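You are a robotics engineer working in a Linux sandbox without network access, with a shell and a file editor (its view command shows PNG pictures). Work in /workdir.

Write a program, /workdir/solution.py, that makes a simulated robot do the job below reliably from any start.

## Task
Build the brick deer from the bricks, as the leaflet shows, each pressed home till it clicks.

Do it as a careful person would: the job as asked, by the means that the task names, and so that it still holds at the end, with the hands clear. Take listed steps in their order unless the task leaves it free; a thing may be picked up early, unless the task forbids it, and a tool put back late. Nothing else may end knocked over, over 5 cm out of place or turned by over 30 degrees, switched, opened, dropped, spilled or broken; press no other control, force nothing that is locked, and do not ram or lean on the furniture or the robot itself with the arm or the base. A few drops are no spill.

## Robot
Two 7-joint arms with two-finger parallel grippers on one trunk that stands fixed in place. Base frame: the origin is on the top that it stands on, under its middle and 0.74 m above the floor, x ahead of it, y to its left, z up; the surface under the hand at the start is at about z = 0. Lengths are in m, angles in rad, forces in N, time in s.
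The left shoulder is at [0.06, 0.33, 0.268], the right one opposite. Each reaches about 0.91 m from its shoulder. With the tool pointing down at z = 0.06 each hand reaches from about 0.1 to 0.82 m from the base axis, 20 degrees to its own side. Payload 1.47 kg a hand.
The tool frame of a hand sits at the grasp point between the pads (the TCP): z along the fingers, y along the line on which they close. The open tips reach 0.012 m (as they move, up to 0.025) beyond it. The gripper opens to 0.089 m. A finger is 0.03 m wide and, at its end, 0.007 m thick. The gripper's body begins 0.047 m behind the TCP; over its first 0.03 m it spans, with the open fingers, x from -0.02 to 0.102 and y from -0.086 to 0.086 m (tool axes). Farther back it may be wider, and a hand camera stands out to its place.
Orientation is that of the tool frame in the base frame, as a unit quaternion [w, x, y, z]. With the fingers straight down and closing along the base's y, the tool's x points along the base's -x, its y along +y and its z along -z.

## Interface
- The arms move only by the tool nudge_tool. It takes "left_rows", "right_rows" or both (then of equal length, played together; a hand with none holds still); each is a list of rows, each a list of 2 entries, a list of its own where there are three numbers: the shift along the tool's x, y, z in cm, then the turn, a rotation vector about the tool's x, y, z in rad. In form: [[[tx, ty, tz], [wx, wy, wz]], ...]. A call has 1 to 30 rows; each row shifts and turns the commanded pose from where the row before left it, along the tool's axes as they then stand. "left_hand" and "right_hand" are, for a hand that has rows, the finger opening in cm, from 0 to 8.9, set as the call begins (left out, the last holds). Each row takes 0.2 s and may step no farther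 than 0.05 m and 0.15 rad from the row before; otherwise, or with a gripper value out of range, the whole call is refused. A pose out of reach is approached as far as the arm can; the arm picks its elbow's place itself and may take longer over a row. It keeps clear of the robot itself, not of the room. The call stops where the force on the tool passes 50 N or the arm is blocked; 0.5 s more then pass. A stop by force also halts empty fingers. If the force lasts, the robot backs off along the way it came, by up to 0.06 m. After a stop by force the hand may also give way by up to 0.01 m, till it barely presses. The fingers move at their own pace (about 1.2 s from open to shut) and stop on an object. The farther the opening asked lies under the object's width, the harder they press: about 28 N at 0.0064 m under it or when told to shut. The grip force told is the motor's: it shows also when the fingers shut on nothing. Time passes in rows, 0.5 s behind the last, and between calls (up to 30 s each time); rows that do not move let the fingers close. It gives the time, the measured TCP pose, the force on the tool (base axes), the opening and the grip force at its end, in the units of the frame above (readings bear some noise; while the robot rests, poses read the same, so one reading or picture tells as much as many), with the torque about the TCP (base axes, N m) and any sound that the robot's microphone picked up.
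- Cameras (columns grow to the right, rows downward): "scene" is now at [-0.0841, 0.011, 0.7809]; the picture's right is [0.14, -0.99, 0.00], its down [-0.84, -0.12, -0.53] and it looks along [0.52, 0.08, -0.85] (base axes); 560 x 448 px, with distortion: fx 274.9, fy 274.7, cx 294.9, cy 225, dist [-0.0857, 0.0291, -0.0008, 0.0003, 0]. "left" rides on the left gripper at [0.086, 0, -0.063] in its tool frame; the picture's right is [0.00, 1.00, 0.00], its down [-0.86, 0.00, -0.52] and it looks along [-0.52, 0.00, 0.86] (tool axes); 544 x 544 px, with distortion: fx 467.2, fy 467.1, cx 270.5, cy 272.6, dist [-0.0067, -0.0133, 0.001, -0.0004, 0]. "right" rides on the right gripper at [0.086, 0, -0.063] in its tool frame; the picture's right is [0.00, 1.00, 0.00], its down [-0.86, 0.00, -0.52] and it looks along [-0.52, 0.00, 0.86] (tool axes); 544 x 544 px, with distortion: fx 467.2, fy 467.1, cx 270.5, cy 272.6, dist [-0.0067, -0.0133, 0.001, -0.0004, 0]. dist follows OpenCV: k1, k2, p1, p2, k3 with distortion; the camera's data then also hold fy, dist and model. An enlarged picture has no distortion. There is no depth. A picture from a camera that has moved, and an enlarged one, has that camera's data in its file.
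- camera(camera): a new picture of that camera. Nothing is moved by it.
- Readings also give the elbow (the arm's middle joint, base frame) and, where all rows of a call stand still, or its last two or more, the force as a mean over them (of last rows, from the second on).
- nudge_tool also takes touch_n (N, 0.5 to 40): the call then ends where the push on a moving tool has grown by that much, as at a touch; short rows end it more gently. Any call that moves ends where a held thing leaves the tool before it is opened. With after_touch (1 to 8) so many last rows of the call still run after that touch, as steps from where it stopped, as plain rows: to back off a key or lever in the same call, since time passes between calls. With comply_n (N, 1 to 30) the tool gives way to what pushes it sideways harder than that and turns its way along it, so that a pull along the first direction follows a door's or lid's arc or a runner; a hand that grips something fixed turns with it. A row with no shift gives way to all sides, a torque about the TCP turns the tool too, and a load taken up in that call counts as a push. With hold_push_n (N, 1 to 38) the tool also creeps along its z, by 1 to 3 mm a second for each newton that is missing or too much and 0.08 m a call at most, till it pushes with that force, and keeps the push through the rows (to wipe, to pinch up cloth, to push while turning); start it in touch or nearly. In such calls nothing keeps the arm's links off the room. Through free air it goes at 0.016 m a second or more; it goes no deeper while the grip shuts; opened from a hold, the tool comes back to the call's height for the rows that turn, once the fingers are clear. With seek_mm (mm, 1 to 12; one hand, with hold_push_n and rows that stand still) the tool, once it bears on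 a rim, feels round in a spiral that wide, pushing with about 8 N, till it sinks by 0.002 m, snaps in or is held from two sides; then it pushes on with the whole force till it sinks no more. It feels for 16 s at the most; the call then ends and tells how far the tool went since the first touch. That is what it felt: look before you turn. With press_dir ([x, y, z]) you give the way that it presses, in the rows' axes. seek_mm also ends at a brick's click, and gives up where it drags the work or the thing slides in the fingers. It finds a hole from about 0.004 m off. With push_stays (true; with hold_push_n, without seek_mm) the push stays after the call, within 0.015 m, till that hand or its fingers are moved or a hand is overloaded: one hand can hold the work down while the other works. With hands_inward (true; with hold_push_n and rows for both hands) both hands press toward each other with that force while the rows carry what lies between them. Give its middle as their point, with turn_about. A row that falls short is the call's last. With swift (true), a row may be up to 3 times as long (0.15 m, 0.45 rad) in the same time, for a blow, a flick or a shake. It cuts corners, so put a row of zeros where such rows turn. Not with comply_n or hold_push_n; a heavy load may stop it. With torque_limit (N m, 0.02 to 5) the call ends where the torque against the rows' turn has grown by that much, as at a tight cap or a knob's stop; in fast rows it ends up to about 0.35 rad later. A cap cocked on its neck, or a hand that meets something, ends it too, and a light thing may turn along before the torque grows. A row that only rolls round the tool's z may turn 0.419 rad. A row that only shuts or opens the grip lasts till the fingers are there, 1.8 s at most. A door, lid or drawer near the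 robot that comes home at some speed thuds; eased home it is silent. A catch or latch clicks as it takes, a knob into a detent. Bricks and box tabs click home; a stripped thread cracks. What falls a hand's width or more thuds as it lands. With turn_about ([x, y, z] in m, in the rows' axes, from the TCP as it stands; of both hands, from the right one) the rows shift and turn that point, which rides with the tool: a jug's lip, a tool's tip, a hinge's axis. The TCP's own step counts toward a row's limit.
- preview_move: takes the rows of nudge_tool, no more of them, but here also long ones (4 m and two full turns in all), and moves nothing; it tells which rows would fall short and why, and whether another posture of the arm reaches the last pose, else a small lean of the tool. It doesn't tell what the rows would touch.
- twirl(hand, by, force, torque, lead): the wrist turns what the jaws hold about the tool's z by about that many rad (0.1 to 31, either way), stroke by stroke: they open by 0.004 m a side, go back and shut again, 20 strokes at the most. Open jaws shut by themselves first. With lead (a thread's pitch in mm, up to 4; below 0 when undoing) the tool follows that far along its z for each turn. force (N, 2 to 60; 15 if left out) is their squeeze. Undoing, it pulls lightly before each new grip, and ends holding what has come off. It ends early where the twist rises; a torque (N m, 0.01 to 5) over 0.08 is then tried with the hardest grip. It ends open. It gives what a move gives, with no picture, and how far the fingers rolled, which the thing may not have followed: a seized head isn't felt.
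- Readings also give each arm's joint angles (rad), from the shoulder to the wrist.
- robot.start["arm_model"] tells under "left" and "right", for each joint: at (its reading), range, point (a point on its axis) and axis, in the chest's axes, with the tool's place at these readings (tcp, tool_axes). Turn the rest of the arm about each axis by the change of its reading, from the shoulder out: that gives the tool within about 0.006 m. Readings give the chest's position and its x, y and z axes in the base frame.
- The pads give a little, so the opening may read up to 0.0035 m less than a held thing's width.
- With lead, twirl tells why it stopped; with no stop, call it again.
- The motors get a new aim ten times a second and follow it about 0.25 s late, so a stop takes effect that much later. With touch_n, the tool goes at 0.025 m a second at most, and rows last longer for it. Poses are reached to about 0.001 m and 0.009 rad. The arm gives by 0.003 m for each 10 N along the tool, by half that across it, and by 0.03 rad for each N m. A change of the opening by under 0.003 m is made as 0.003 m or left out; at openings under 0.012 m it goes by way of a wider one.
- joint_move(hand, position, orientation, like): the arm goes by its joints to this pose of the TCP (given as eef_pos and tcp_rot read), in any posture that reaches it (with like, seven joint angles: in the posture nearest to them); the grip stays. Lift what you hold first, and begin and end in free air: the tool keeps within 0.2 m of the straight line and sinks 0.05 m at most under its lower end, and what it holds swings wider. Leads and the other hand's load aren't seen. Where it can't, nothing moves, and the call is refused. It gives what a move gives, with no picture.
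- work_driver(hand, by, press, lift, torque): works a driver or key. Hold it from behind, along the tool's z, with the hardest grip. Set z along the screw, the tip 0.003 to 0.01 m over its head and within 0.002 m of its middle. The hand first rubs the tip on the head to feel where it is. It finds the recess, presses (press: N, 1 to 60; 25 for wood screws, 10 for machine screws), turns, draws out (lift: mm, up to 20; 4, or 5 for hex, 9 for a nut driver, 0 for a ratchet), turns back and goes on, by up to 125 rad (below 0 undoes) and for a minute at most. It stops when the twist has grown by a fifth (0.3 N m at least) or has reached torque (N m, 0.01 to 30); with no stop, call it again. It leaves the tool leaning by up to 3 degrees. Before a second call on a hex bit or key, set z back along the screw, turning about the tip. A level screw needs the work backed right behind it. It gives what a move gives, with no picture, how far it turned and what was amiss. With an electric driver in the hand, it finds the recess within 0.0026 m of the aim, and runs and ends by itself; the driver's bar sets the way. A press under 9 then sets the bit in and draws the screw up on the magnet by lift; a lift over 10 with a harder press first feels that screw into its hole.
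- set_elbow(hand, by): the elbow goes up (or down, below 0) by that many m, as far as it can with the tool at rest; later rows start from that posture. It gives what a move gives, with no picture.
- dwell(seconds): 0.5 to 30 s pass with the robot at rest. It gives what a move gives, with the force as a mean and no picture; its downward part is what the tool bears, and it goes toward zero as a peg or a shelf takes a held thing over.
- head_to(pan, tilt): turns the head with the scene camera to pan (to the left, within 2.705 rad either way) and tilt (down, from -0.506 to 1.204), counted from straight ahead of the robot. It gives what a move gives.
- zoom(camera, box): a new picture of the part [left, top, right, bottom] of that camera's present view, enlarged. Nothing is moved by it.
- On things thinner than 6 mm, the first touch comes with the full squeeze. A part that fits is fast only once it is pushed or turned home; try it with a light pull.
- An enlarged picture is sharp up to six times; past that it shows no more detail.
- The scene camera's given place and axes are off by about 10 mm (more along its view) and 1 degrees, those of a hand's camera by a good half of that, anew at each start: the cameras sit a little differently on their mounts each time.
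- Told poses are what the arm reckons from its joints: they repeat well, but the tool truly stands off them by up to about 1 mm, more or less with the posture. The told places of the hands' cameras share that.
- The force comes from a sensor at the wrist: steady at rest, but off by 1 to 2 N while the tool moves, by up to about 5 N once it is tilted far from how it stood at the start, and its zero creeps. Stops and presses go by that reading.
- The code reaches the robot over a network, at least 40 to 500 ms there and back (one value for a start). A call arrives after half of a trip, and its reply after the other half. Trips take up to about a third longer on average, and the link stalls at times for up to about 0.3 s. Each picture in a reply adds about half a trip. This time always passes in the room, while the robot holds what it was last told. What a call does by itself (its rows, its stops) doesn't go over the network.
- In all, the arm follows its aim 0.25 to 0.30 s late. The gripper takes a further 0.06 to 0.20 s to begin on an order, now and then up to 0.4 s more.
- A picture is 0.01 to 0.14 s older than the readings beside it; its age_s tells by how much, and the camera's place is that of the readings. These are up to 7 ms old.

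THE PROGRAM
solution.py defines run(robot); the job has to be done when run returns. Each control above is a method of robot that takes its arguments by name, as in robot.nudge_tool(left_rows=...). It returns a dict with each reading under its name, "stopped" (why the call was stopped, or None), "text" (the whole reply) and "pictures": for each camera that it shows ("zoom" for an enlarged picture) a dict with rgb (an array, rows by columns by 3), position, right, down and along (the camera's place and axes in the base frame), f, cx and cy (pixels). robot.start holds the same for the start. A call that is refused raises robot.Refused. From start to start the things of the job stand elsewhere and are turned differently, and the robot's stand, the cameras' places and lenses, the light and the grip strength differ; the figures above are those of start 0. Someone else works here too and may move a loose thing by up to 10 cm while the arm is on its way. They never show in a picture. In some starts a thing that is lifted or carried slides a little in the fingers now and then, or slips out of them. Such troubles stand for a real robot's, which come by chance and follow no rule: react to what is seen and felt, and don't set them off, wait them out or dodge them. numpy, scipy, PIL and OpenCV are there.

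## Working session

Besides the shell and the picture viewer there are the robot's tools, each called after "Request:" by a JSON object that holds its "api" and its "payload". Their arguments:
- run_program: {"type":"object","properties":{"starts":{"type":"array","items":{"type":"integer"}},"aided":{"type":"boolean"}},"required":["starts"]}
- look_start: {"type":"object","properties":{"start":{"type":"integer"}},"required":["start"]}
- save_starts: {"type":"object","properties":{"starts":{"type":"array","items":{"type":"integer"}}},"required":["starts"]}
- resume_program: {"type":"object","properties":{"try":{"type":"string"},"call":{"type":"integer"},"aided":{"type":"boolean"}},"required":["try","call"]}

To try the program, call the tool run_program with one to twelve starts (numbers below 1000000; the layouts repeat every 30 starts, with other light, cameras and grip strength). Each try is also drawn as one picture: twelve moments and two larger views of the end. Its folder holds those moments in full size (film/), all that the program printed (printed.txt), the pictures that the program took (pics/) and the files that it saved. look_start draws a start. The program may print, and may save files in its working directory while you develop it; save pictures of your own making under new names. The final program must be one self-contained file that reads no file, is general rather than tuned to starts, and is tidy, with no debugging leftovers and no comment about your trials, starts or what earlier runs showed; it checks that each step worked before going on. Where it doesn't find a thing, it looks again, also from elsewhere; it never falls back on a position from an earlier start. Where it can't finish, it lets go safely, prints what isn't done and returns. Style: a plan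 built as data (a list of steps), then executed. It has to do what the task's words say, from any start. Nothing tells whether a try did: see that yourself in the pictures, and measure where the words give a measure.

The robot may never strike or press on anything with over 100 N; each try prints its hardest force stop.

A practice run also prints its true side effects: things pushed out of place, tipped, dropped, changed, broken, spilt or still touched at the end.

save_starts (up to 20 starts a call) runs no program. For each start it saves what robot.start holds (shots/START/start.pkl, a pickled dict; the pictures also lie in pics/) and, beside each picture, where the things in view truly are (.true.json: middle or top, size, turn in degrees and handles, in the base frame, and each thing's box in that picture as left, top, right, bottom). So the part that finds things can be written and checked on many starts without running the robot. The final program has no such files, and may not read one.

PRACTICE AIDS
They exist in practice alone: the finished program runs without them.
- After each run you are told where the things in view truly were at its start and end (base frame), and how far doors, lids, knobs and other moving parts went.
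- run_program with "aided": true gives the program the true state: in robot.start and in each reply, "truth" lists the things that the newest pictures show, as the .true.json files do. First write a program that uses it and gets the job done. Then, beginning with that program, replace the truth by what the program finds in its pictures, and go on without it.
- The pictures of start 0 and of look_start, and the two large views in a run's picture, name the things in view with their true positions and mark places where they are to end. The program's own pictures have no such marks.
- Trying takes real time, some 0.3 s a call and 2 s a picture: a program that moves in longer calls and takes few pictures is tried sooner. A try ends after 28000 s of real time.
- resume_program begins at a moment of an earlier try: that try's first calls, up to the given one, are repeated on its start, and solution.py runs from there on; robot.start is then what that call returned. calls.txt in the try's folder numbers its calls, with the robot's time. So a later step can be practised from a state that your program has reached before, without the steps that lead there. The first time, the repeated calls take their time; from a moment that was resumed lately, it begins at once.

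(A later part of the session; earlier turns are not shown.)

```bash
cd /workdir && cat src/10_base.py src/15_plan.py src/20_solids.py src/30_vision.py
```

```text
"""Builds the brick deer of the leaflet on its base plate."""

import itertools
from collections import Counter, namedtuple

import cv2
import numpy as np
from scipy.ndimage import binary_fill_holes
from scipy.optimize import least_squares
from scipy.sparse.csgraph import dijkstra
from scipy.spatial.transform import Rotation

PITCH = 0.016
BRICK = 0.0192
PLATE = 0.0064
STUD_HEIGHT = 0.00415
STUD_RADIUS = 0.0046
BORE_RADIUS = 0.00292
PLAY = 0.00025
SLOPE_LIP = 0.004


# ---------------------------------------------------------------- poses

def pose(position=(0, 0, 0), turn=(0, 0, 0)):
    """A 4x4 pose from a position and a rotation vector."""
    result = np.eye(4)
    result[:3, :3] = cv2.Rodrigues(np.array(turn, float))[0]
    result[:3, 3] = position
    return result


def flat(x, y, yaw, z=0.0):
    return pose((x, y, z), (0, 0, yaw))


def inverse(frame):
    result = np.eye(4)
    result[:3, :3] = frame[:3, :3].T
    result[:3, 3] = -frame[:3, :3].T @ frame[:3, 3]
    return result


def apply(frame, points):
    return np.asarray(points) @ frame[:3, :3].T + frame[:3, 3]


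def turn_of(frame):
    return Rotation.from_matrix(frame[..., :3, :3]).as_rotvec()


def yaw_of(frame):
    return np.arctan2(frame[1, 0], frame[0, 0])


def levelled(frame):
    return flat(frame[0, 3], frame[1, 3], yaw_of(frame))


def raised(frame, height):
    return pose((0, 0, height)) @ frame


def gap(first, second):
    """Distance and angle between two poses."""
    step = inverse(first) @ second
    return np.linalg.norm(step[:3, 3]), np.linalg.norm(turn_of(step))


def unit(vectors):
    return vectors / np.maximum(np.linalg.norm(vectors, axis=-1, keepdims=True), 1e-12)


def nearest(frames, frame):
    """The one of these poses that is turned least against a given one."""
    return max(frames, key=lambda other: (other[:3, :3] * frame[:3, :3]).sum())
# ---------------------------------------------------------------- the plan

# The leaflet's steps: the brick, its middle on the base plate (in studs; x runs from the tail to the head),
# the height of its underside (in plates), whether it lies crosswise, and how many studs it is pressed onto.
Step = namedtuple("Step", "name kind x y level crosswise studs")
PLAN = [
    Step("hind hoof", "black 2x2", -2, 0, 1, False, 4),
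    Step("front hoof", "black 2x2", 2, 0, 1, False, 4),
    Step("hind leg", "brown 2x2", -2, 0, 4, False, 4),
    Step("front leg", "brown 2x2", 2, 0, 4, False, 4),
    Step("body", "brown 2x6", 0, 0, 7, False, 8),
    Step("tail", "white slope", -2, 0, 10, False, 4),
    Step("chest", "white 2x2", 2, 0, 10, False, 4),
    Step("neck", "brown 2x2", 2, 0, 13, False, 4),
    Step("head", "brown 2x3", 2.5, 0, 16, False, 4),
    Step("brow", "brown 2x4 plate", 2, 0, 19, True, 4),
    Step("right antler's stem", "beige 1x2", 2, -1.5, 20, False, 2),
    Step("left antler's stem", "beige 1x2", 2, 1.5, 20, False, 2),
    Step("right antler's top", "beige 1x4 plate", 2, -1.5, 23, False, 2),
    Step("left antler's top", "beige 1x4 plate", 2, 1.5, 23, False, 2),
]


def seat_of(step):
    """Where a step's brick belongs, in the base plate's frame."""
    return flat(step.x * PITCH, step.y * PITCH, step.crosswise * np.pi / 2, step.level * PLATE)
# ---------------------------------------------------------------- solids

class Solid:
    """A convex (x, z) profile drawn out along y, with hollow studs on it and points along its edges."""

    def __init__(self, profile, width, studs=(), spacing=0.002):
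        profile = np.array(profile, float)
        count = len(profile)
        self.corners = np.array([(x, side * width / 2, z) for side in (-1, 1) for x, z in profile])
        self.studs = np.array(studs, float).reshape(-1, 3)
        sides = unit(np.roll(profile, -1, 0) - profile)
        self.normals = np.array([(dz, 0, -dx) for dx, dz in sides] + [(0, 1, 0), (0, -1, 0)], float)
        self.offsets = (self.corners @ self.normals.T).max(0)
        self.low, self.high = self.corners.min(0), self.corners.max(0)
        self.size = self.high - self.low
        self.middle = (self.low + self.high) / 2
        pairs = [(i, i + count) for i in range(count)]
        pairs += [(i + k, (i + 1) % count + k) for i in range(count) for k in (0, count)]
        points, tangents = [], []
        for a, b in self.corners[np.array(pairs)]:
            steps = max(int(np.linalg.norm(b - a) / spacing), 2)
            points.append(a + np.outer((np.arange(steps) + 0.5) / steps, b - a))
            tangents.append(np.tile(unit(b - a), (steps, 1)))
        straight = sum(map(len, points))
        hull = [self.corners]
        for stud in self.studs:
            for radius in (BORE_RADIUS, STUD_RADIUS):
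                steps = max(int(6 * radius / spacing), 6)
                angle = (np.arange(steps) + 0.5) * 2 * np.pi / steps
                ring = np.c_[np.cos(angle), np.sin(angle), 0 * angle]
                points.append(stud + radius * ring + (0, 0, STUD_HEIGHT))
                tangents.append(np.cross((0, 0, 1), ring))
            hull.append(points[-1])
        self.points, self.tangents, self.hull = np.vstack(points), np.vstack(tangents), np.vstack(hull)
        self.on_stud = np.arange(len(self.points)) >= straight

    def hides(self, eye, points):
        """Which of the points are hidden from the eye (all in the solid's own frame)."""
        rays = eye - points
        rays = unit(rays)
        reach = np.linalg.norm(eye - points, axis=1)
        room = self.offsets - 0.00005 - points @ self.normals.T
        rate = rays @ self.normals.T
        cut = room / np.where(np.abs(rate) < 1e-9, 1e-9, rate)
        enter = np.where(rate <= -1e-9, cut, 0).max(1)
        leave = np.minimum(np.where(rate > -1e-9, cut, np.inf).min(1), reach)
        hidden = leave > np.maximum(enter, 0)
        if len(self.studs):
            rise = np.where(np.abs(rays[:, 2]) < 1e-6, 1e-6, rays[:, 2])
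            ends = (self.high[2] + np.array([[0], [STUD_HEIGHT - 0.0002]]) - points[:, 2]) / rise
            first, last = np.maximum(ends.min(0), 0), ends.max(0)
            test = np.flatnonzero(~hidden & (last > 0))
            apart = self.studs[None, :, :2] - points[test, None, :2]
            way = rays[test, None, :2]
            closest = (apart * way).sum(2) / np.maximum((way * way).sum(2), 1e-9)
            closest = np.clip(closest, first[test, None], last[test, None])
            hidden[test] = (np.linalg.norm(apart - closest[..., None] * way, axis=2) < STUD_RADIUS + 0.0003).any(1)
        return hidden


def block(length, width, height, studs=(), spacing=0.002):
    half = length / 2
    return Solid([(-half, 0), (half, 0), (half, height), (-half, height)], width, studs, spacing)


def studded(columns, rows, height, spacing=0.002):
    studs = [((i - (columns - 1) / 2) * PITCH, (j - (rows - 1) / 2) * PITCH, height)
             for i in range(columns) for j in range(rows)]
    return block(columns * PITCH - 2 * PLAY, rows * PITCH - 2 * PLAY, height, studs, spacing)


def sloped():
    half = PITCH - PLAY
    profile = [(-half, 0), (half, 0), (half, SLOPE_LIP), (0, BRICK), (-half, BRICK)]
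    return Solid(profile, 2 * half, [(-PITCH / 2, side * PITCH / 2, BRICK) for side in (-1, 1)])


Body = namedtuple("Body", "solid pose")
Kind = namedtuple("Kind", "solid colour symmetry")

BASE = studded(10, 6, PLATE, 0.003)
TWO_BY_TWO = studded(2, 2, BRICK)
KINDS = {
    "black 2x2": Kind(TWO_BY_TWO, "black", 4),
    "brown 2x2": Kind(TWO_BY_TWO, "brown", 4),
    "white 2x2": Kind(TWO_BY_TWO, "white", 4),
    "white slope": Kind(sloped(), "white", 1),
    "brown 2x3": Kind(studded(3, 2, BRICK), "brown", 2),
    "brown 2x6": Kind(studded(6, 2, BRICK), "brown", 2),
    "brown 2x4 plate": Kind(studded(4, 2, PLATE), "brown", 2),
    "beige 1x2": Kind(studded(2, 1, BRICK), "beige", 2),
    "beige 1x4 plate": Kind(studded(4, 1, PLATE), "beige", 2),
}


def finger_reach(opening):
    """How far the fingertips stand beyond the TCP; they swing on 55 mm links."""
    return np.sqrt(0.055 ** 2 - (opening / 2 - 0.009) ** 2) - 0.03


PAD = block(0.031, 0.008, 0.07, spacing=0.05)
RIB = block(0.02, 0.015, 0.06, spacing=0.05)
KNUCKLE = block(0.03, 0.05, 0.05, spacing=0.05)


def fingers(tool, opening):
    """The fingers as bodies, for what they hide from a camera."""
    bodies = []
    for side in (-1, 1):
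        for solid, behind in ((PAD, 0.0), (RIB, 0.009), (KNUCKLE, 0.036)):
            place = (0, side * (opening + solid.size[1]) / 2, finger_reach(opening) - behind - solid.size[2])
            bodies.append(Body(solid, tool @ pose(place)))
    return bodies


def moved(frame, bodies):
    return [Body(body.solid, frame @ body.pose) for body in bodies]


def hidden_by(bodies, eye, points):
    hidden = np.zeros(len(points), bool)
    for body in bodies:
        back = inverse(body.pose)
        rest = np.flatnonzero(~hidden)
        hidden[rest] = body.solid.hides(apply(back, eye), apply(back, points[rest]))
    return hidden
# ---------------------------------------------------------------- pictures and edge fitting

def told_pose(picture):
    frame = np.eye(4)
    axes = np.c_[picture["right"], picture["down"], picture["along"]]
    frame[:3, :3] = Rotation.from_matrix(axes).as_matrix()
    frame[:3, 3] = picture["position"]
    return frame


class Camera:
    """A pinhole camera at a place."""

    def __init__(self, picture, frame):
        self.f = picture["f"]
        self.centre = np.array([picture["cx"], picture["cy"]])
        self.shape = np.array(np.shape(picture["rgb"])[1::-1])
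        self.pose = frame

    @property
    def eye(self):
        return self.pose[:3, 3]

    def project(self, points):
        local = (points - self.eye) @ self.pose[:3, :3]
        return self.centre + self.f * local[..., :2] / np.maximum(local[..., 2:], 1e-3)

    def rays(self, pixels):
        return (np.asarray(pixels, float) - self.centre) / self.f @ self.pose[:3, :2].T + self.pose[:3, 2]

    def ground(self, pixels, height=0.0):
        """Where the rays of these pixels meet a level plane."""
        rays = self.rays(pixels)
        return self.eye + rays * (height - self.eye[2]) / np.minimum(rays[..., 2:], -1e-3)

    def pixels(self, step=1):
        return np.dstack(np.meshgrid(*(np.arange((step - 1) / 2, size, step) for size in self.shape)))

    def shows(self, pixels, margin=3):
        return ((pixels >= margin) & (pixels <= self.shape - 1 - margin)).all(-1)

    def scale(self, point):
        """Pixels to the metre at this point."""
        return self.f / np.maximum((point - self.eye) @ self.pose[:3, 2], 0.02)

    def normals(self, points, tangents):
        along = unit(self.project(points + 1e-4 * tangents) - self.project(points))
        return np.stack([-along[..., 1], along[..., 0]], -1)

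    def meets(self, balls, rays):
        """Which of these rays run into any of the balls."""
        apart = balls[:, :3] - self.eye
        spare = (apart ** 2).sum(1) - balls[:, 3] ** 2
        return (unit(rays) @ apart[spare > 0].T > np.sqrt(spare[spare > 0])).any(-1)

    def mask(self, bodies=(), balls=None):
        """The pixels that show any of these bodies or balls."""
        mask = np.zeros(self.shape[::-1], np.uint8)
        if balls is not None:
            coarse = self.meets(balls, self.rays(self.pixels(4))).astype(np.uint8)
            mask = cv2.resize(coarse, mask.shape[::-1], interpolation=cv2.INTER_NEAREST)
        for body in bodies:
            points = apply(body.pose, np.vstack([body.solid.hull, body.solid.points]))
            points = points[(points - self.eye) @ self.pose[:3, 2] > 0.015]
            if len(points) > 2:
                cv2.fillConvexPoly(mask, cv2.convexHull(np.round(self.project(points)).astype(np.int32)), 1)
        return mask > 0


class View(Camera):
    """A picture without distortion, with its camera and its edge strengths."""

    def __init__(self, picture, correction=np.eye(4), tint=1.0):
        self.told = told_pose(picture)
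        super().__init__(picture, self.told @ correction)
        self.rgb = np.asarray(picture["rgb"])
        if picture.get("dist") is not None:
            lens = np.array([[self.f, 0, picture["cx"]], [0, picture["fy"], picture["cy"]], [0, 0, 1]])
            ideal = np.array([[self.f, 0, picture["cx"]], [0, self.f, picture["cy"]], [0, 0, 1]])
            maps = cv2.initUndistortRectifyMap(lens, np.array(picture["dist"], float), None, ideal,
                                               self.rgb.shape[1::-1], cv2.CV_32FC1)
            self.rgb = cv2.remap(self.rgb, *maps, cv2.INTER_CUBIC, borderMode=cv2.BORDER_REPLICATE)
        self.smooth = cv2.GaussianBlur(np.float32(self.rgb / tint), (0, 0), 0.8)
        across = cv2.Scharr(self.smooth, -1, 1, 0, scale=1 / 32)
        down = cv2.Scharr(self.smooth, -1, 0, 1, scale=1 / 32)
        self.tensor = np.dstack([(across * across).sum(2), (across * down).sum(2), (down * down).sum(2)])
        self.slope = np.sqrt(self.tensor[..., 0] + self.tensor[..., 2])
        self.noise = max(float(np.percentile(self.slope, 35)), 0.4)
        self.blocked = np.zeros(self.slope.shape, bool)

    def clear(self, pixels, margin=3):
        """Which of these pixels are in the picture and not blocked."""
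        columns, rows = np.moveaxis(np.clip(np.round(pixels), 0, self.shape - 1).astype(int), -1, 0)
        return self.shows(pixels, margin) & ~self.blocked[rows, columns]

    def greenness(self):
        red, green, blue = np.moveaxis(self.smooth, -1, 0)
        return (green - np.maximum(red, blue)) / (green + 15)

    def edge_strength(self, pixels, normals):
        """Strength of an edge across these normals, in units of the picture's grain."""
        xx, xy, yy = np.moveaxis(sample(self.tensor, pixels), -1, 0)
        across = xx * normals[..., 0] ** 2 + 2 * xy * normals[..., 0] * normals[..., 1] + yy * normals[..., 1] ** 2
        return np.sqrt(np.maximum(across - 2 * (xx + yy - across), 0)) / self.noise


def sample(image, pixels):
    listed = pixels.reshape(-1, 2).astype(np.float32)
    padded = np.zeros((len(listed) // 1024 + 1, 1024, 2), np.float32)
    padded.reshape(-1, 2)[:len(listed)] = listed
    values = cv2.remap(image, padded, None, cv2.INTER_LINEAR)
    return values.reshape(-1, *image.shape[2:])[:len(listed)].reshape(pixels.shape[:-1] + image.shape[2:])


def grown(mask, margin):
    size = 2 * int(round(margin)) + 1
    return cv2.dilate(mask.astype(np.uint8), cv2.getStructuringElement(cv2.MORPH_ELLIPSE, (size, size))) > 0


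def blobs(mask, least):
    """The pixel lists of a mask's connected parts, largest first."""
    count, labels, facts, _ = cv2.connectedComponentsWithStats(mask.astype(np.uint8))
    order = [i for i in np.argsort(-facts[:, cv2.CC_STAT_AREA]) if i and facts[i, cv2.CC_STAT_AREA] >= least]
    return [np.argwhere(labels == i)[:, ::-1] for i in order]


NEAR_EDGE = 0.0012
Outline = namedtuple("Outline", "points tangents owner on_stud")
Matches = namedtuple("Matches", "points normals targets weights")
Fit = namedtuple("Fit", "pose support outline agrees")


def outline(view, model, frame, covers=()):
    """The model's edge points that the view shows, in the model's frame."""
    points = np.vstack([apply(body.pose, body.solid.points) for body in model])
    tangents = np.vstack([body.solid.tangents @ body.pose[:3, :3].T for body in model])
    owner = np.concatenate([np.full(len(body.solid.points), i) for i, body in enumerate(model)])
    on_stud = np.concatenate([body.solid.on_stud for body in model])
    placed = apply(frame, points)
    end_on = np.abs((unit(placed - view.eye) * (tangents @ frame[:3, :3].T)).sum(1)) > 0.97
    keep = np.flatnonzero(view.clear(view.project(placed), 4) & ~end_on)
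    keep = keep[~hidden_by(moved(frame, model) + list(covers), view.eye, placed[keep])]
    return Outline(points[keep], tangents[keep], owner[keep], on_stud[keep])


def match_edges(view, lines, frame, reach):
    """For each outline point, the likeliest edge within reach pixels along its normal."""
    placed = apply(frame, lines.points)
    pixels = view.project(placed)
    normals = view.normals(placed, lines.tangents @ frame[:3, :3].T)
    steps = np.arange(-np.ceil(reach) - 1, np.ceil(reach) + 2)
    tangents = normals[:, None, ::-1] * (1, -1)
    probes = pixels[:, None] + steps[:, None] * normals[:, None]
    strength = sum(view.edge_strength(probes + side * tangents, normals[:, None]) for side in (-1.5, 0, 1.5)) / 3
    inner = strength[:, 1:-1]
    peak = (inner >= strength[:, :-2]) & (inner > strength[:, 2:]) & (inner > 1.5)
    clarity = inner ** 2 / (inner ** 2 + 12)
    best = (peak * clarity * inner ** 0.25 * np.exp(-(steps[1:-1] / reach) ** 2)).argmax(1)
    rows = np.arange(len(best))
    before, here, after = (strength[rows, best + k] for k in range(3))
    shift = steps[best + 1] + 0.5 * (before - after) / np.minimum(before - 2 * here + after, -1e-6) * peak[rows, best]
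    return Matches(lines.points, normals, (normals * pixels).sum(1) + shift, peak[rows, best] * clarity[rows, best])


def misses(view, matches, frame):
    return (view.project(apply(frame, matches.points)) * matches.normals).sum(1) - matches.targets


def best_shift(view, lines, frame, reach, step):
    """The pose, shifted by up to reach along its x and y, in which an outline lies best on the edges."""
    count = int(reach / step) + 1
    shifts = np.array(list(itertools.product(*[np.linspace(-reach, reach, 2 * count + 1)] * 2, [0])))
    some = slice(None, None, len(lines.points) // 400 + 1)
    placed = apply(frame, lines.points[some])
    normals = view.normals(placed, lines.tangents[some] @ frame[:3, :3].T)
    strength = view.edge_strength(view.project(placed + (shifts @ frame[:3, :3].T)[:, None]), normals) ** 2
    weights = np.where(lines.on_stud[some], 1.0, 2.0)
    return frame @ pose(shifts[(strength / (strength + 20) @ weights).argmax()])


def fit(view, model, guess, freedom, reach, covers=()):
    """Moves a model onto the picture's edges.

    freedom: how far (m, rad) it is expected to be from the guess along and about its own axes;
    reach: how far (m) from their places its edges are first looked for.
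    """
    stiffness = np.diag(np.maximum(freedom, 1e-7) ** -2.0)
    scale = view.scale(apply(guess, apply(model[-1].pose, model[-1].solid.middle)))
    finest = max(2.0, 0.0004 * scale)
    if reach > NEAR_EDGE:
        lines = outline(view, model, guess, covers)
        guess = best_shift(view, lines, guess, reach, max(2 / scale, reach / 16)) if len(lines.points) else guess
    frame, change = guess, np.zeros(6)
    widths = np.geomspace(max(min(reach, NEAR_EDGE) * scale, finest), finest, 5)
    for stage, width in enumerate(widths):
        if stage % 2 == 0:
            lines = outline(view, model, frame, covers)
            if len(lines.points) < 12:
                return Fit(guess, 0.0, lines, np.zeros(len(lines.points)))
        matches = match_edges(view, lines, frame, width)
        for tolerance in (1.2 * width, 0.9 * width, 0.7 * width):
            error = misses(view, matches, frame)
            nudged = [misses(view, matches, frame @ pose(step[:3], step[3:])) for step in 1e-5 * np.eye(6)]
            slopes = (np.transpose(nudged) - error[:, None]) / 1e-5
            weights = matches.weights * np.maximum(1 - (error / tolerance) ** 2, 0) ** 2 / width ** 2
            change -= np.linalg.solve(slopes.T @ (weights[:, None] * slopes) + stiffness,
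                                      slopes.T @ (weights * error) + stiffness @ change)
            frame = guess @ pose(change[:3], change[3:])
    agrees = matches.weights * np.exp(-(misses(view, matches, frame) / (0.7 * finest)) ** 2)
    return Fit(frame, float(agrees.mean()), lines, agrees)
```

```bash
cd /workdir && cat src/40_arms.py src/45_rig.py src/50_room.py
```

```text
# ---------------------------------------------------------------- the arms

# Balls that cover an upright arm: link, then x, y (towards the other arm) and z from the shoulder, and radius.
LINK_BALLS = np.array([
    (0, 0, 0, -0.265, 0.06), (0, 0, 0, -0.2, 0.05), (0, 0, 0, -0.14, 0.05), (0, 0, 0, -0.07, 0.05),
    (0, 0, 0, 0, 0.055), (1, 0, 0.075, 0, 0.052), (1, 0, 0.08, 0.06, 0.048), (1, 0, 0.075, 0.135, 0.05),
    (1, 0, 0, 0.135, 0.052), (1, 0, 0, 0.19, 0.048), (2, 0.02, 0, 0.245, 0.05), (2, 0.0525, 0, 0.293, 0.052),
    (3, 0.0525, -0.072, 0.293, 0.048), (3, 0.015, -0.072, 0.345, 0.045), (3, -0.025, -0.07, 0.4, 0.047),
    (3, -0.025, 0, 0.41, 0.045), (3, -0.025, 0, 0.47, 0.042), (4, -0.025, -0.005, 0.52, 0.042),
    (4, -0.025, -0.045, 0.575, 0.038), (4, -0.025, -0.055, 0.6355, 0.04), (5, -0.025, 0, 0.6355, 0.043),
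    (5, -0.065, 0, 0.635, 0.043), (5, -0.101, 0, 0.63, 0.045), (5, -0.101, 0, 0.69, 0.042)])
TRUNK_BALLS = slice(0, 10)
OUTER_BALLS = slice(19, None)
SWIVELS = (0.0, -0.35, 0.35, -0.7, 0.7, -1.1, 1.1)
WRIST_REACH = 0.725
JOINT_STIFFNESS = np.array((1500, 1500, 1000, 1000, 1000, 800, 800))
PARKED = (-0.04, -0.42, 0.3, 1.28, 0.14, 2.2)


def downward(point, yaw, lean=0.0):
    """A tool pose with the fingers down and the camera towards yaw; lean tips the fingers to the camera's side."""
    return flat(point[0], point[1], yaw, point[2]) @ pose(turn=(np.pi, 0, 0)) @ pose(turn=(0, lean, 0))


def hand_balls(opening):
    """Balls (x, y, z, radius in the tool frame) that cover the gripper, its fingers and its camera."""
    half, tip = opening / 2, finger_reach(opening)
    balls = [(0, 0, -0.14, 0.042), (0.086, 0, -0.066, 0.022), (0.07, 0, -0.095, 0.016), (0.05, 0, -0.125, 0.016)]
    for side in (-1, 1):
        balls += [(0, side * 0.018, -0.1, 0.04), (0, side * 0.02, -0.066, 0.024),
                  (0, side * (half + 0.022), tip - 0.07, 0.022), (0, side * (half + 0.014), tip - 0.048, 0.016),
                  (0, side * (half + 0.008), tip - 0.03, 0.008), (0, side * (half + 0.007), tip - 0.019, 0.007)]
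        balls += [(x, side * (half + 0.004), tip - back, 0.004)
                  for x in (-0.011, -0.004, 0.004, 0.011) for back in (0.004, 0.012, 0.022)]
    return np.array(balls)


def solid_balls(body):
    """Balls that fill a brick."""
    radius = min(body.solid.size.min(), PITCH) / 2
    spans = [np.linspace(low + radius, high - radius, int(round((high - low) / PITCH + 0.1)) or 1)
             for low, high in zip(body.solid.low, body.solid.high)]
    centres = apply(body.pose, list(itertools.product(*spans)))
    return np.c_[centres, np.full(len(centres), radius + 0.003)]


class Arm:
    """Kinematics of one arm, for many postures at once, and what is known of its state."""

    def __init__(self, name, start):
        model, chest = start["arm_model"][name], np.array(start["chest position"])
        self.name = name
        self.side = 1 if name == "left" else -1
        self.axes, self.points = unit(np.array(model["axis"])), np.array(model["point"]) + chest
        upright = self.frames(-np.array([model["at"]]))[0]
        self.axes = np.einsum("nij,nj->ni", upright[:, :3, :3], self.axes)
        self.points = np.einsum("nij,nj->ni", upright[:, :3, :3], self.points) + upright[:, :3, 3]
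        tool = pose(np.array(model["tcp"]) + chest)
        tool[:3, :3] = Rotation.from_matrix(np.transpose(model["tool_axes"])).as_matrix()
        self.tip = upright[-1] @ tool
        self.shoulder = self.points[0]
        self.limits = np.array(model["range"]) + np.outer((0.08, 0.08, 0.08, 0.05, 0.08, 0.08, 0.15), (1, -1))
        self.limits[3, 0] = 0.56
        self.read(start)
        self.lens = start["pictures"][name]
        self.mount = inverse(self.tool) @ told_pose(self.lens)
        self.correction = np.eye(4)
        self.tint = np.ones(3)
        self.ordered = np.zeros(6)
        self.held = None

    def read(self, reply):
        w, x, y, z = reply[self.name + "_tcp_rot"]
        self.tool = pose(reply[self.name + "_eef_pos"], Rotation.from_quat((x, y, z, w)).as_rotvec())
        self.joints = np.array(reply[self.name + "_joint angles"])
        self.opening = float(np.clip(reply[self.name + "_gripper_width"], 0, 0.089))
        self.force = np.array(reply[self.name + "_wrist_force"])

    def frames(self, joints):
        result = np.zeros((len(joints), 7, 4, 4))
        result[..., 3, 3] = 1
        skew = np.cross(np.eye(3)[None], self.axes[:, None])
        sine, cosine = np.sin(joints)[..., None, None], np.cos(joints)[..., None, None]
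        result[..., :3, :3] = np.eye(3) + sine * skew + (1 - cosine) * (skew @ skew)
        result[..., :3, 3] = self.points - np.einsum("nkij,kj->nki", result[..., :3, :3], self.points)
        for i in range(1, 7):
            result[:, i] = result[:, i - 1] @ result[:, i]
        return result

    def tools(self, joints):
        return self.frames(joints)[:, -1] @ self.tip

    def rates(self, frames):
        """How the tool shifts and turns with each joint."""
        axes = np.einsum("nkij,kj->nki", frames[..., :3, :3], self.axes)
        points = np.einsum("nkij,kj->nki", frames[..., :3, :3], self.points) + frames[..., :3, 3]
        return np.concatenate([np.cross(axes, (frames[:, -1:] @ self.tip)[..., :3, 3] - points), axes], 2)

    def give(self, force):
        """The shift and turn by which the tool gives way to a force."""
        rates = self.rates(self.frames(self.joints[None]))[0]
        return (rates[:, :3] @ force / JOINT_STIFFNESS) @ rates

    def converge(self, joints, goals, rounds, keep_swivel=False):
        """Steps towards the goals with the least joint motion, as the robot does; also tells which arrived."""
        for count in range(rounds + 1):
            frames = self.frames(joints)
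            tools = frames[:, -1] @ self.tip
            twist = goals[:, :3, :3] @ tools[:, :3, :3].transpose(0, 2, 1)
            error = np.c_[goals[:, :3, 3] - tools[:, :3, 3], 0.3 * turn_of(twist)]
            remaining = np.abs(error).max(1)
            if count == rounds or remaining.max() < 1e-5:
                break
            rates = self.rates(frames) * (1, 1, 1, 0.3, 0.3, 0.3)
            if keep_swivel:
                rates[:, 2] = 0
            damping = (1e-6 + 0.02 * np.minimum(remaining, 0.1))[:, None, None] * np.eye(6)
            step = (rates @ np.linalg.solve(rates.transpose(0, 2, 1) @ rates + damping, error[..., None]))[..., 0]
            joints = joints + step * np.minimum(1, 0.5 / np.maximum(np.abs(step).max(1, keepdims=True), 1e-9))
            joints[:, :6] = np.clip(joints[:, :6], *self.limits[:6].T)
        return joints, (remaining < 3e-4) & (np.abs(joints[:, 6]) < self.limits[6, 1])

    def wrists(self, goals):
        return goals[:, :3, 3] - 0.247 * goals[:, :3, 2] - self.shoulder

    def postures(self, goals, swivels=SWIVELS):
        """Elbow-up postures that reach the goals, and the goal that each belongs to."""
        goals = np.array(goals).reshape(-1, 4, 4)
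        wrists = self.wrists(goals)
        which = np.repeat(np.flatnonzero(np.linalg.norm(wrists, axis=1) < WRIST_REACH), len(swivels))
        if not len(which):
            return np.zeros((0, 7)), which
        joints = np.tile((0.0, 0.1, 0.0, 1.9, 0.0, 1.0, 0.0), (len(which), 1))
        joints[:, 2] = np.resize(swivels, len(which))
        joints[:, 0] = np.arctan2(wrists[which, 1], wrists[which, 0]) * self.axes[0, 2] - joints[:, 2]
        rest = self.tools(joints)[:, :3, :3].transpose(0, 2, 1) @ goals[which, :3, :3]
        joints[:, 6] = np.arctan2(rest[:, 1, 0] - rest[:, 0, 1], rest[:, 0, 0] + rest[:, 1, 1]) * self.axes[6, 2]
        joints, _ = self.converge(joints, goals[which], 22, True)
        joints[:, 6] = (joints[:, 6] + np.pi) % (2 * np.pi) - np.pi
        joints, arrived = self.converge(joints, goals[which], 0, True)
        return joints[arrived], which[arrived]

    def balls(self, joints, opening, held=None):
        """Centres (postures x balls x 3) and radii of the balls that cover the arm and what it holds."""
        frames = self.frames(joints)
        links = frames[:, LINK_BALLS[:, 0].astype(int)]
        upright = self.shoulder + LINK_BALLS[:, 1:4] * (1, -self.side, 1)
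        arm = np.einsum("nkij,kj->nki", links[..., :3, :3], upright) + links[..., :3, 3]
        local = hand_balls(opening) if held is None else np.vstack([hand_balls(opening), solid_balls(held)])
        tools = frames[:, -1] @ self.tip
        hand = local[:, :3] @ tools[:, :3, :3].transpose(0, 2, 1) + tools[:, None, :3, 3]
        return np.concatenate([arm, hand], 1), np.r_[LINK_BALLS[:, 4], local[:, 3]]

    def parked(self):
        return np.r_[PARKED, np.clip(self.joints[6], *self.limits[6])]

    def cover(self, joints, margin):
        centres, radii = self.balls(joints[None], self.opening, self.held)
        return np.c_[centres[0], radii + margin]

    def camera(self, tool):
        return Camera(self.lens, tool @ self.mount @ self.correction)

    def facing(self, target, distance, yaw, lean):
        """A tool pose from which the hand's camera has the target in the middle of its picture."""
        tool = downward((0, 0, 0), yaw, lean)
        return pose(target - apply(tool @ self.mount, (0, 0, distance))) @ tool

    def strain(self, joints):
        """How awkward postures are: swivelled, or near the end of a joint's range."""
        spare = np.minimum(joints - self.limits[:, 0], self.limits[:, 1] - joints)
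        return 0.3 * np.abs(joints[:, 2]) + 4 * np.maximum(0.3 - spare, 0).sum(1)

    def effort(self, first, second):
        return np.linalg.norm((second - first) * (1.5, 1.5, 1, 1, 0.6, 0.6, 0.4), axis=-1)


# ---------------------------------------------------------------- keeping clear of things

Box = namedtuple("Box", "pose half margin")

ROOM_LOW, ROOM_HIGH = np.array((-0.36, -0.85, -1.0)), np.array((1.1, 0.85, 0.95))
TRAVEL_CLEARANCE = 0.008


def head_post(pan):
    """Boxes and balls that cover the post, which turns with the head."""
    frame = flat(0, 0, pan)
    boxes = [Box(frame @ pose((0, 0, 0.03)), (0.046, 0.046, 0.03), 0.006),
             Box(frame @ pose((0, 0, 0.107)), (0.092, 0.024, 0.018), 0.008)]
    pole = np.linspace((0.01, 0, 0.1, 0.035), (-0.16, 0, 0.7, 0.035), 16)
    balls = np.vstack([pole, (-0.13, 0, 0.8, 0.14)])
    return boxes, np.c_[apply(frame, balls[:, :3]), balls[:, 3]]


def box_around(body, margin=0.001):
    low, high = body.solid.hull.min(0), body.solid.hull.max(0)
    return Box(body.pose @ pose((low + high) / 2), (high - low) / 2, margin)


def box_distance(box, points):
    beyond = np.abs(apply(inverse(box.pose), points)) - box.half
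    return np.linalg.norm(np.maximum(beyond, 0), axis=-1) + np.minimum(beyond.max(-1), 0) - box.margin


class Space:
    """What one arm has to keep clear of, with a given opening and load."""

    def __init__(self, arm, boxes, balls, opening, held=None):
        self.arm, self.opening, self.held = arm, opening, held
        self.boxes, self.balls = boxes, balls

    def clearance(self, joints):
        """The least distance from anything, up to 5 cm, for each posture; that of the fingers counts fourfold."""
        centres, radii = self.arm.balls(joints, self.opening, self.held)
        trunk, outer = centres[:, TRUNK_BALLS], centres[:, OUTER_BALLS]
        own = np.linalg.norm(outer[:, :, None] - trunk[:, None], axis=3) - radii[OUTER_BALLS, None] - radii[TRUNK_BALLS]
        centres, radii = centres[:, 5:], radii[5:]
        fine = radii < 0.012
        room = np.minimum(centres - ROOM_LOW, ROOM_HIGH - centres).min(2)
        room = np.minimum(room, centres[..., 2] + np.where(fine, 0.01, -0.002)) - radii
        points, sizes, room = centres.reshape(-1, 3), np.tile(radii, len(joints)), np.minimum(room, 0.05).ravel()
        for box in self.boxes:
            span = np.linalg.norm(box.half) + box.margin + 0.11
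            near = np.flatnonzero(((points - box.pose[:3, 3]) ** 2).sum(1) < span ** 2)
            room[near] = np.minimum(room[near], box_distance(box, points[near]) - sizes[near])
        balls = self.balls[:, :3]
        apart = np.sqrt(np.maximum((points ** 2).sum(1)[:, None] + (balls ** 2).sum(1) - 2 * points @ balls.T, 0))
        room = np.minimum(room, (apart - self.balls[:, 3]).min(1) - sizes).reshape(len(joints), -1)
        return np.minimum((room * np.where(fine, 4, 1)).min(1), own.min((1, 2)) - 0.015)

    def glide(self, joints, goals):
        """Follows straight moves of the tool: the postures at their ends and the least clearance on the way."""
        if not len(joints):
            return joints, np.zeros(0)
        starts, room = self.arm.tools(joints), self.clearance(joints)
        shifts = goals[:, :3, 3] - starts[:, :3, 3]
        turns = turn_of(goals[:, :3, :3] @ starts[:, :3, :3].transpose(0, 2, 1))
        steps = int(max(np.linalg.norm(shifts, axis=1).max() / 0.012, np.linalg.norm(turns, axis=1).max() / 0.1)) + 1
        joints = joints.copy()
        for part in np.linspace(0, 1, steps + 1)[1:]:
            going = np.flatnonzero(room > 0)
            if not len(going):
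                break
            between = starts[going].copy()
            between[:, :3, :3] = Rotation.from_rotvec(part * turns[going]).as_matrix() @ between[:, :3, :3]
            between[:, :3, 3] += part * shifts[going]
            joints[going], arrived = self.arm.converge(joints[going], between, 4)
            room[going] = np.where(arrived, np.minimum(room[going], self.clearance(joints[going])), -1)
        return joints, room

    def joins(self, first, second):
        """Whether a straight move of the joints is clear; from a tight spot it must not get any tighter."""
        steps = int(np.abs((second - first) * (1.5, 1.5, 1, 1, 0.6, 0.6, 0.3)).max() / 0.03) + 3
        path = np.linspace(first, second, steps)
        wanted = min(TRAVEL_CLEARANCE, self.clearance(path[[0, -1]]).min() - 0.001)
        return self.clearance(path[2::5]).min() > wanted and self.clearance(path).min() > wanted

    def route(self, first, last, attempt=0):
        """Postures to go through from one posture to another, or None."""
        if self.joins(first, last):
            return [last]
        ends = np.array([first, last])
        nodes = [ends]
        for height in (0.04, 0.1, 0.2, 0.3):
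            tools = raised(self.arm.tools(ends), height)
            nodes += [self.arm.converge(ends, tools, 12)[0], self.arm.converge(ends, tools, 12, True)[0]]
        chance = np.random.default_rng(attempt)
        blend = first + chance.random((260, 1)) * (last - first)
        spread = chance.normal(size=(260, 7)) * chance.uniform(0.1, 0.7 + 0.2 * attempt, (260, 1))
        nodes = np.clip(np.vstack(nodes + [blend + spread * (1, 1, 0.7, 1, 0.5, 1, 1)]), *self.arm.limits.T)
        usable = (self.clearance(nodes) > TRAVEL_CLEARANCE + 0.003) & (self.arm.tools(nodes)[:, 2, 2] < -0.3)
        nodes = np.vstack([ends, nodes[2:][usable[2:]]])
        costs = self.arm.effort(nodes[:, None], nodes[None]) + 0.4
        costs[0, 1] = costs[1, 0] = 0
        checked = set()
        for _ in range(250):
            before = dijkstra(costs, indices=0, return_predecessors=True)[1]
            chain = [1]
            while before[chain[0]] >= 0:
                chain.insert(0, before[chain[0]])
            if chain[0] != 0:
                break
            for a, b in zip(chain, chain[1:]):
                if (a, b) not in checked and not self.joins(nodes[a], nodes[b]):
                    costs[a, b] = costs[b, a] = 0
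                    break
                checked.add((a, b))
            else:
                return list(nodes[chain[1:]])
        return None
# ---------------------------------------------------------------- the robot's controls

STILL = [[0.0, 0.0, 0.0], [0.0, 0.0, 0.0]]
WIDE_OPEN = 0.089


class Setback(Exception):
    """Something did not go as planned; the step may be tried again."""


class BaseMoved(Setback):
    """The base plate has to be found again."""


class Rig:
    """Calls the robot's controls and keeps the arms' state up to date."""

    def __init__(self, robot):
        self.robot = robot
        self.arms = [Arm(name, robot.start) for name in ("left", "right")]
        self.pan, self.tilt = robot.start["head pan, tilt"]
        self.clicks = 0
        self.calls = 0  #dev

    def other(self, arm):
        return self.arms[1 - self.arms.index(arm)]

    def call(self, control, **arguments):
        try:
            reply = getattr(self.robot, control)(**arguments)
        except self.robot.Refused as refusal:
            raise Setback(f"{control} was refused: {refusal}") from refusal
        self.calls += 1  #dev
        for arm in self.arms:
            arm.read(reply)
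        self.pan, self.tilt = reply["head pan, tilt"]
        self.clicks += any(line.startswith("heard") and "click" in line for line in reply["text"].splitlines())
        log("   HEARD", self.calls, control, reply["stopped"], [line for line in reply["text"].split("\n") if "heard" in line]) if "heard" in reply["text"] or reply["stopped"] else 0  #dev
        return reply

    def play(self, arm, rows, opening=None, **options):
        if opening is not None:
            options[arm.name + "_hand"] = float(np.clip(100 * opening, 0, 100 * WIDE_OPEN))
        return self.call("nudge_tool", **{arm.name + "_rows": rows}, **options)

    def glide(self, arm, goal, step=0.04, rest=2, **options):
        """Moves the tool in a straight line."""
        distance, angle = gap(arm.tool, goal)
        count = min(int(max(distance / step, angle / 0.12)) + 1, 30 - rest)
        turn = turn_of(inverse(arm.tool) @ goal) / count
        shift = 100 * (goal[:3, 3] - arm.tool[:3, 3]) / count
        rows = [[((arm.tool @ pose(turn=i * turn))[:3, :3].T @ shift).tolist(), turn.tolist()] for i in range(count)]
        return self.play(arm, rows + [STILL] * rest, **options)

    def shift(self, arm, shift, turn=(0, 0, 0), step=0.002, **options):
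        """Shifts and turns the tool a little, in the base's axes."""
        goal = pose(turn=turn) @ arm.tool
        goal[:3, 3] = arm.tool[:3, 3] + shift
        arm.ordered = arm.ordered + np.r_[shift, turn]
        return self.glide(arm, goal, step, **options)

    def bear(self, arm, spot, change):
        """Changes the force on the tool while it stays over a spot; the arm would else give way sideways."""
        give = arm.give(change)
        return self.shift(arm, (spot - arm.tool[:3, 3]) * (0.5, 0.5, 0) - give[:3], -give[3:], 0.001)

    def set_fingers(self, arm, opening):
        return self.play(arm, [STILL] * 2, opening)

    def swing(self, arm, joints):
        """Moves the joints in a straight line, in pieces short enough for the robot to keep to it."""
        pieces = int(np.abs(joints - arm.joints)[:6].max() / 1.0) + 1
        for posture in np.linspace(arm.joints, joints, pieces + 1)[1:]:
            tool = arm.tools(posture[None])[0]
            x, y, z, w = Rotation.from_matrix(tool[:3, :3]).as_quat().tolist()
            reply = self.call("joint_move", hand=arm.name, position=tool[:3, 3].tolist(), orientation=[w, x, y, z],
                              like=posture.tolist())
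            if reply["stopped"]:
                raise Setback(f"the {arm.name} arm was stopped: {reply['stopped']}")

    def picture(self, camera, box=None):
        self.calls += 1  #dev
        dump(self)  #dev
        if box is None:
            return self.robot.camera(camera=camera)["pictures"][camera]
        return self.robot.zoom(camera=camera, box=[int(edge) for edge in box])["pictures"]["zoom"]

    def look(self, arm, box=None):
        return View(self.picture(arm.name, box), arm.correction, arm.tint)
# ---------------------------------------------------------------- finding the leaflet, the wall, the cup and the base

# The leaflet's frame stands on the table under its middle, with x towards the wall.
LEAFLET = Solid([(-0.0945, 0), (0.0965, 0), (0.055, 0.263)], 0.416, spacing=0.008)
SHEET = pose((-0.0945, 0, 0), (0, 0.5169, 0))
SHEET_GREENS = [(0.148, 0.218), (0.048, 0.207), (-0.052, 0.205), (-0.149, 0.203), (0.151, 0.117), (-0.037, 0.033),
                (-0.117, 0.055), (-0.15, 0.07), (-0.15, 0.024)]
WALL_BEHIND_LEAFLET = 0.11


def on_sheet(places):
    return apply(SHEET, np.c_[np.zeros(len(places)), places])


def flat_grid(frame, xs, ys, yaws):
    turns = np.array([flat(0, 0, yaw) for yaw in yaws])
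    frames = np.tile(turns, (len(xs) * len(ys), 1, 1))
    frames[:, :2, 3] = np.repeat(list(itertools.product(xs, ys)), len(yaws), 0)
    return frame @ frames


def spread(frames, points):
    return points @ frames[:, :3, :3].transpose(0, 2, 1) + frames[:, None, :3, 3]


def edge_scores(view, frames, points, tangents):
    """How well each placing of an outline lies on the picture's edges, from -1 to 1; hidden parts count as 0."""
    placed = spread(frames, points)
    pixels = view.project(placed)
    strength = view.edge_strength(pixels, view.normals(placed, tangents @ frames[:, :3, :3].transpose(0, 2, 1)))
    return ((strength - 2) / (strength + 2) * view.clear(pixels)).mean(1)


def find_leaflet(view):
    """The leaflet's pose by its print, its green pictures and its border, and its score."""
    grey = view.smooth.mean(2)
    printed = cv2.GaussianBlur(np.minimum(view.slope / (cv2.blur(grey, (9, 9)) + 10), 0.15), (0, 0), 3)
    paper = cv2.GaussianBlur(cv2.dilate(grey, np.ones((3, 3))), (0, 0), 2) / np.median(grey[~view.blocked])
    inked = np.minimum(printed / 0.08, 1) * np.clip(paper, 0, 1) - 0.4
    green = np.clip(cv2.GaussianBlur(np.clip(view.greenness(), 0, 0.1), (0, 0), 2.5) / 0.04, 0, 1)
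    inked, green = (np.float32(layer * ~view.blocked) for layer in (inked, green))
    inside = on_sheet(list(itertools.product(np.linspace(-0.185, 0.185, 8), np.linspace(0.025, 0.27, 5))))
    around = on_sheet([(y, z) for y in np.linspace(-0.2, 0.2, 5) for z in (-0.045, 0.34)]
                      + [(y, z) for y in (-0.25, 0.25) for z in np.linspace(0.02, 0.28, 4)])

    def likeness(frames):
        return (sample(inked, view.project(spread(frames, inside))).mean(1)
                - 0.5 * sample(inked, view.project(spread(frames, around))).mean(1)
                + 0.4 * sample(green, view.project(spread(frames, on_sheet(SHEET_GREENS)))).mean(1))

    frames = flat_grid(np.eye(4), np.arange(-0.2, 0.95, 0.03), np.arange(-0.75, 0.76, 0.03), np.arange(42) * np.pi / 21)
    frames = frames[(unit(frames[:, :3, 3]) * frames[:, :3, 0]).sum(1) > 0.3]
    scores = np.concatenate([likeness(part) for part in np.array_split(frames, 8)])
    return settle_leaflet(view, frames[scores.argmax()], 0.18, likeness)


def settle_leaflet(view, frame, turn, likeness=lambda frames: 0):
    """Searches about a pose for the one whose border lies best on the edges; gives it and its score."""
    for share in (1, 0.25):
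        lines = outline(view, [Body(LEAFLET, np.eye(4))], frame)
        front = np.flatnonzero(np.abs(apply(inverse(SHEET), lines.points)[:, 0]) < 0.002)[::2]
        if len(front) < 10:
            return frame, 0.0
        shifts = share * np.linspace(-0.036, 0.036, 25)
        frames = flat_grid(frame, shifts, shifts, share * np.linspace(-turn, turn, 15))
        scores = likeness(frames) + edge_scores(view, frames, lines.points[front], lines.tangents[front])
        frame = frames[scores.argmax()]
    return frame, scores.max()


def find_wall(view, leaflet):
    """The foot of the wall behind the leaflet; it runs as the table's front edge and its ends do."""
    along = np.linspace(-0.5, 0.5, 60)[:, None]
    front = flat_grid(np.eye(4), np.arange(-0.9, -0.6, 0.003), [0], [0])
    ends = [flat_grid(np.eye(4), [-0.35], side * np.arange(0.48, 0.84, 0.003), [np.pi / 2]) for side in (-1, 1)]

    def straightness(turn):
        return sum(edge_scores(view, leaflet @ flat(0, 0, turn) @ frames, along * (0, length, 0),
                               np.tile((0, 1.0, 0), (len(along), 1))).max()
                   for frames, length in ((front, 1.1), (ends[0], 0.7), (ends[1], 0.7)))

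    turn = max(np.radians(np.arange(-16, 16.1, 0.5)), key=straightness)
    return leaflet @ flat(0, 0, turn) @ pose((WALL_BEHIND_LEAFLET, 0, 0))


def table_tint(view, bare):
    """The camera's colour cast, taken from the grey table."""
    colour = np.median(view.rgb[bare], axis=0) + 1
    return colour / colour.mean()


def find_cups(view, allowed):
    """The places of yellow things that are bigger than a brick."""
    red, green, blue = np.moveaxis(view.smooth, -1, 0)
    yellow = allowed & (green > 2.2 * blue + 10) & (red > green) & (red < 1.6 * green)
    places = [view.ground(blob.mean(0), 0.055) for blob in blobs(yellow, 40)]
    return [flat(x, y, 0) for x, y, _ in places]


def find_base(view, allowed):
    """A rough pose of the green base plate and whether the view shows all of it, or None."""
    green = cv2.morphologyEx(np.uint8(allowed & (view.greenness() > 0.07)), cv2.MORPH_OPEN, np.ones((3, 3)))
    parts = [view.ground(blob, PLATE)[:, :2] for blob in blobs(green, 30)]
    if not parts:
        return None
    points = np.vstack([part for part in parts if np.linalg.norm(part.mean(0) - parts[0].mean(0)) < 0.13])
    (x, y), sides, angle = cv2.minAreaRect(np.float32(1000 * points))
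    if max(sides) < 50:
        return None
    whole = 148 < max(sides) < 180 and 86 < min(sides) < 115
    return flat(x / 1000, y / 1000, np.radians(angle + 90 * (sides[1] > sides[0]))), whole


def mount_correction(sightings, frame):
    """How a hand's camera sits off its told place, from the told poses and the base as seen from each of them.

    Also gives the base's pose, and the worst misfit in units of what is to be expected.
    """

    def errors(values):
        correction, base = pose(values[:3], values[3:6]), frame @ flat(*values[6:])
        result = [values[:3] / (0.007, 0.007, 0.012), values[3:6] / 0.012]
        for told, seen in sightings:
            off = inverse(base) @ told @ correction @ seen
            result += [off[:3, 3] / 0.001, turn_of(off) / 0.005]
        return np.concatenate(result)

    solved = least_squares(errors, np.zeros(9), x_scale=0.01)
    return pose(solved.x[:3], solved.x[3:6]), frame @ flat(*solved.x[6:]), np.abs(solved.fun[6:]).max()
```

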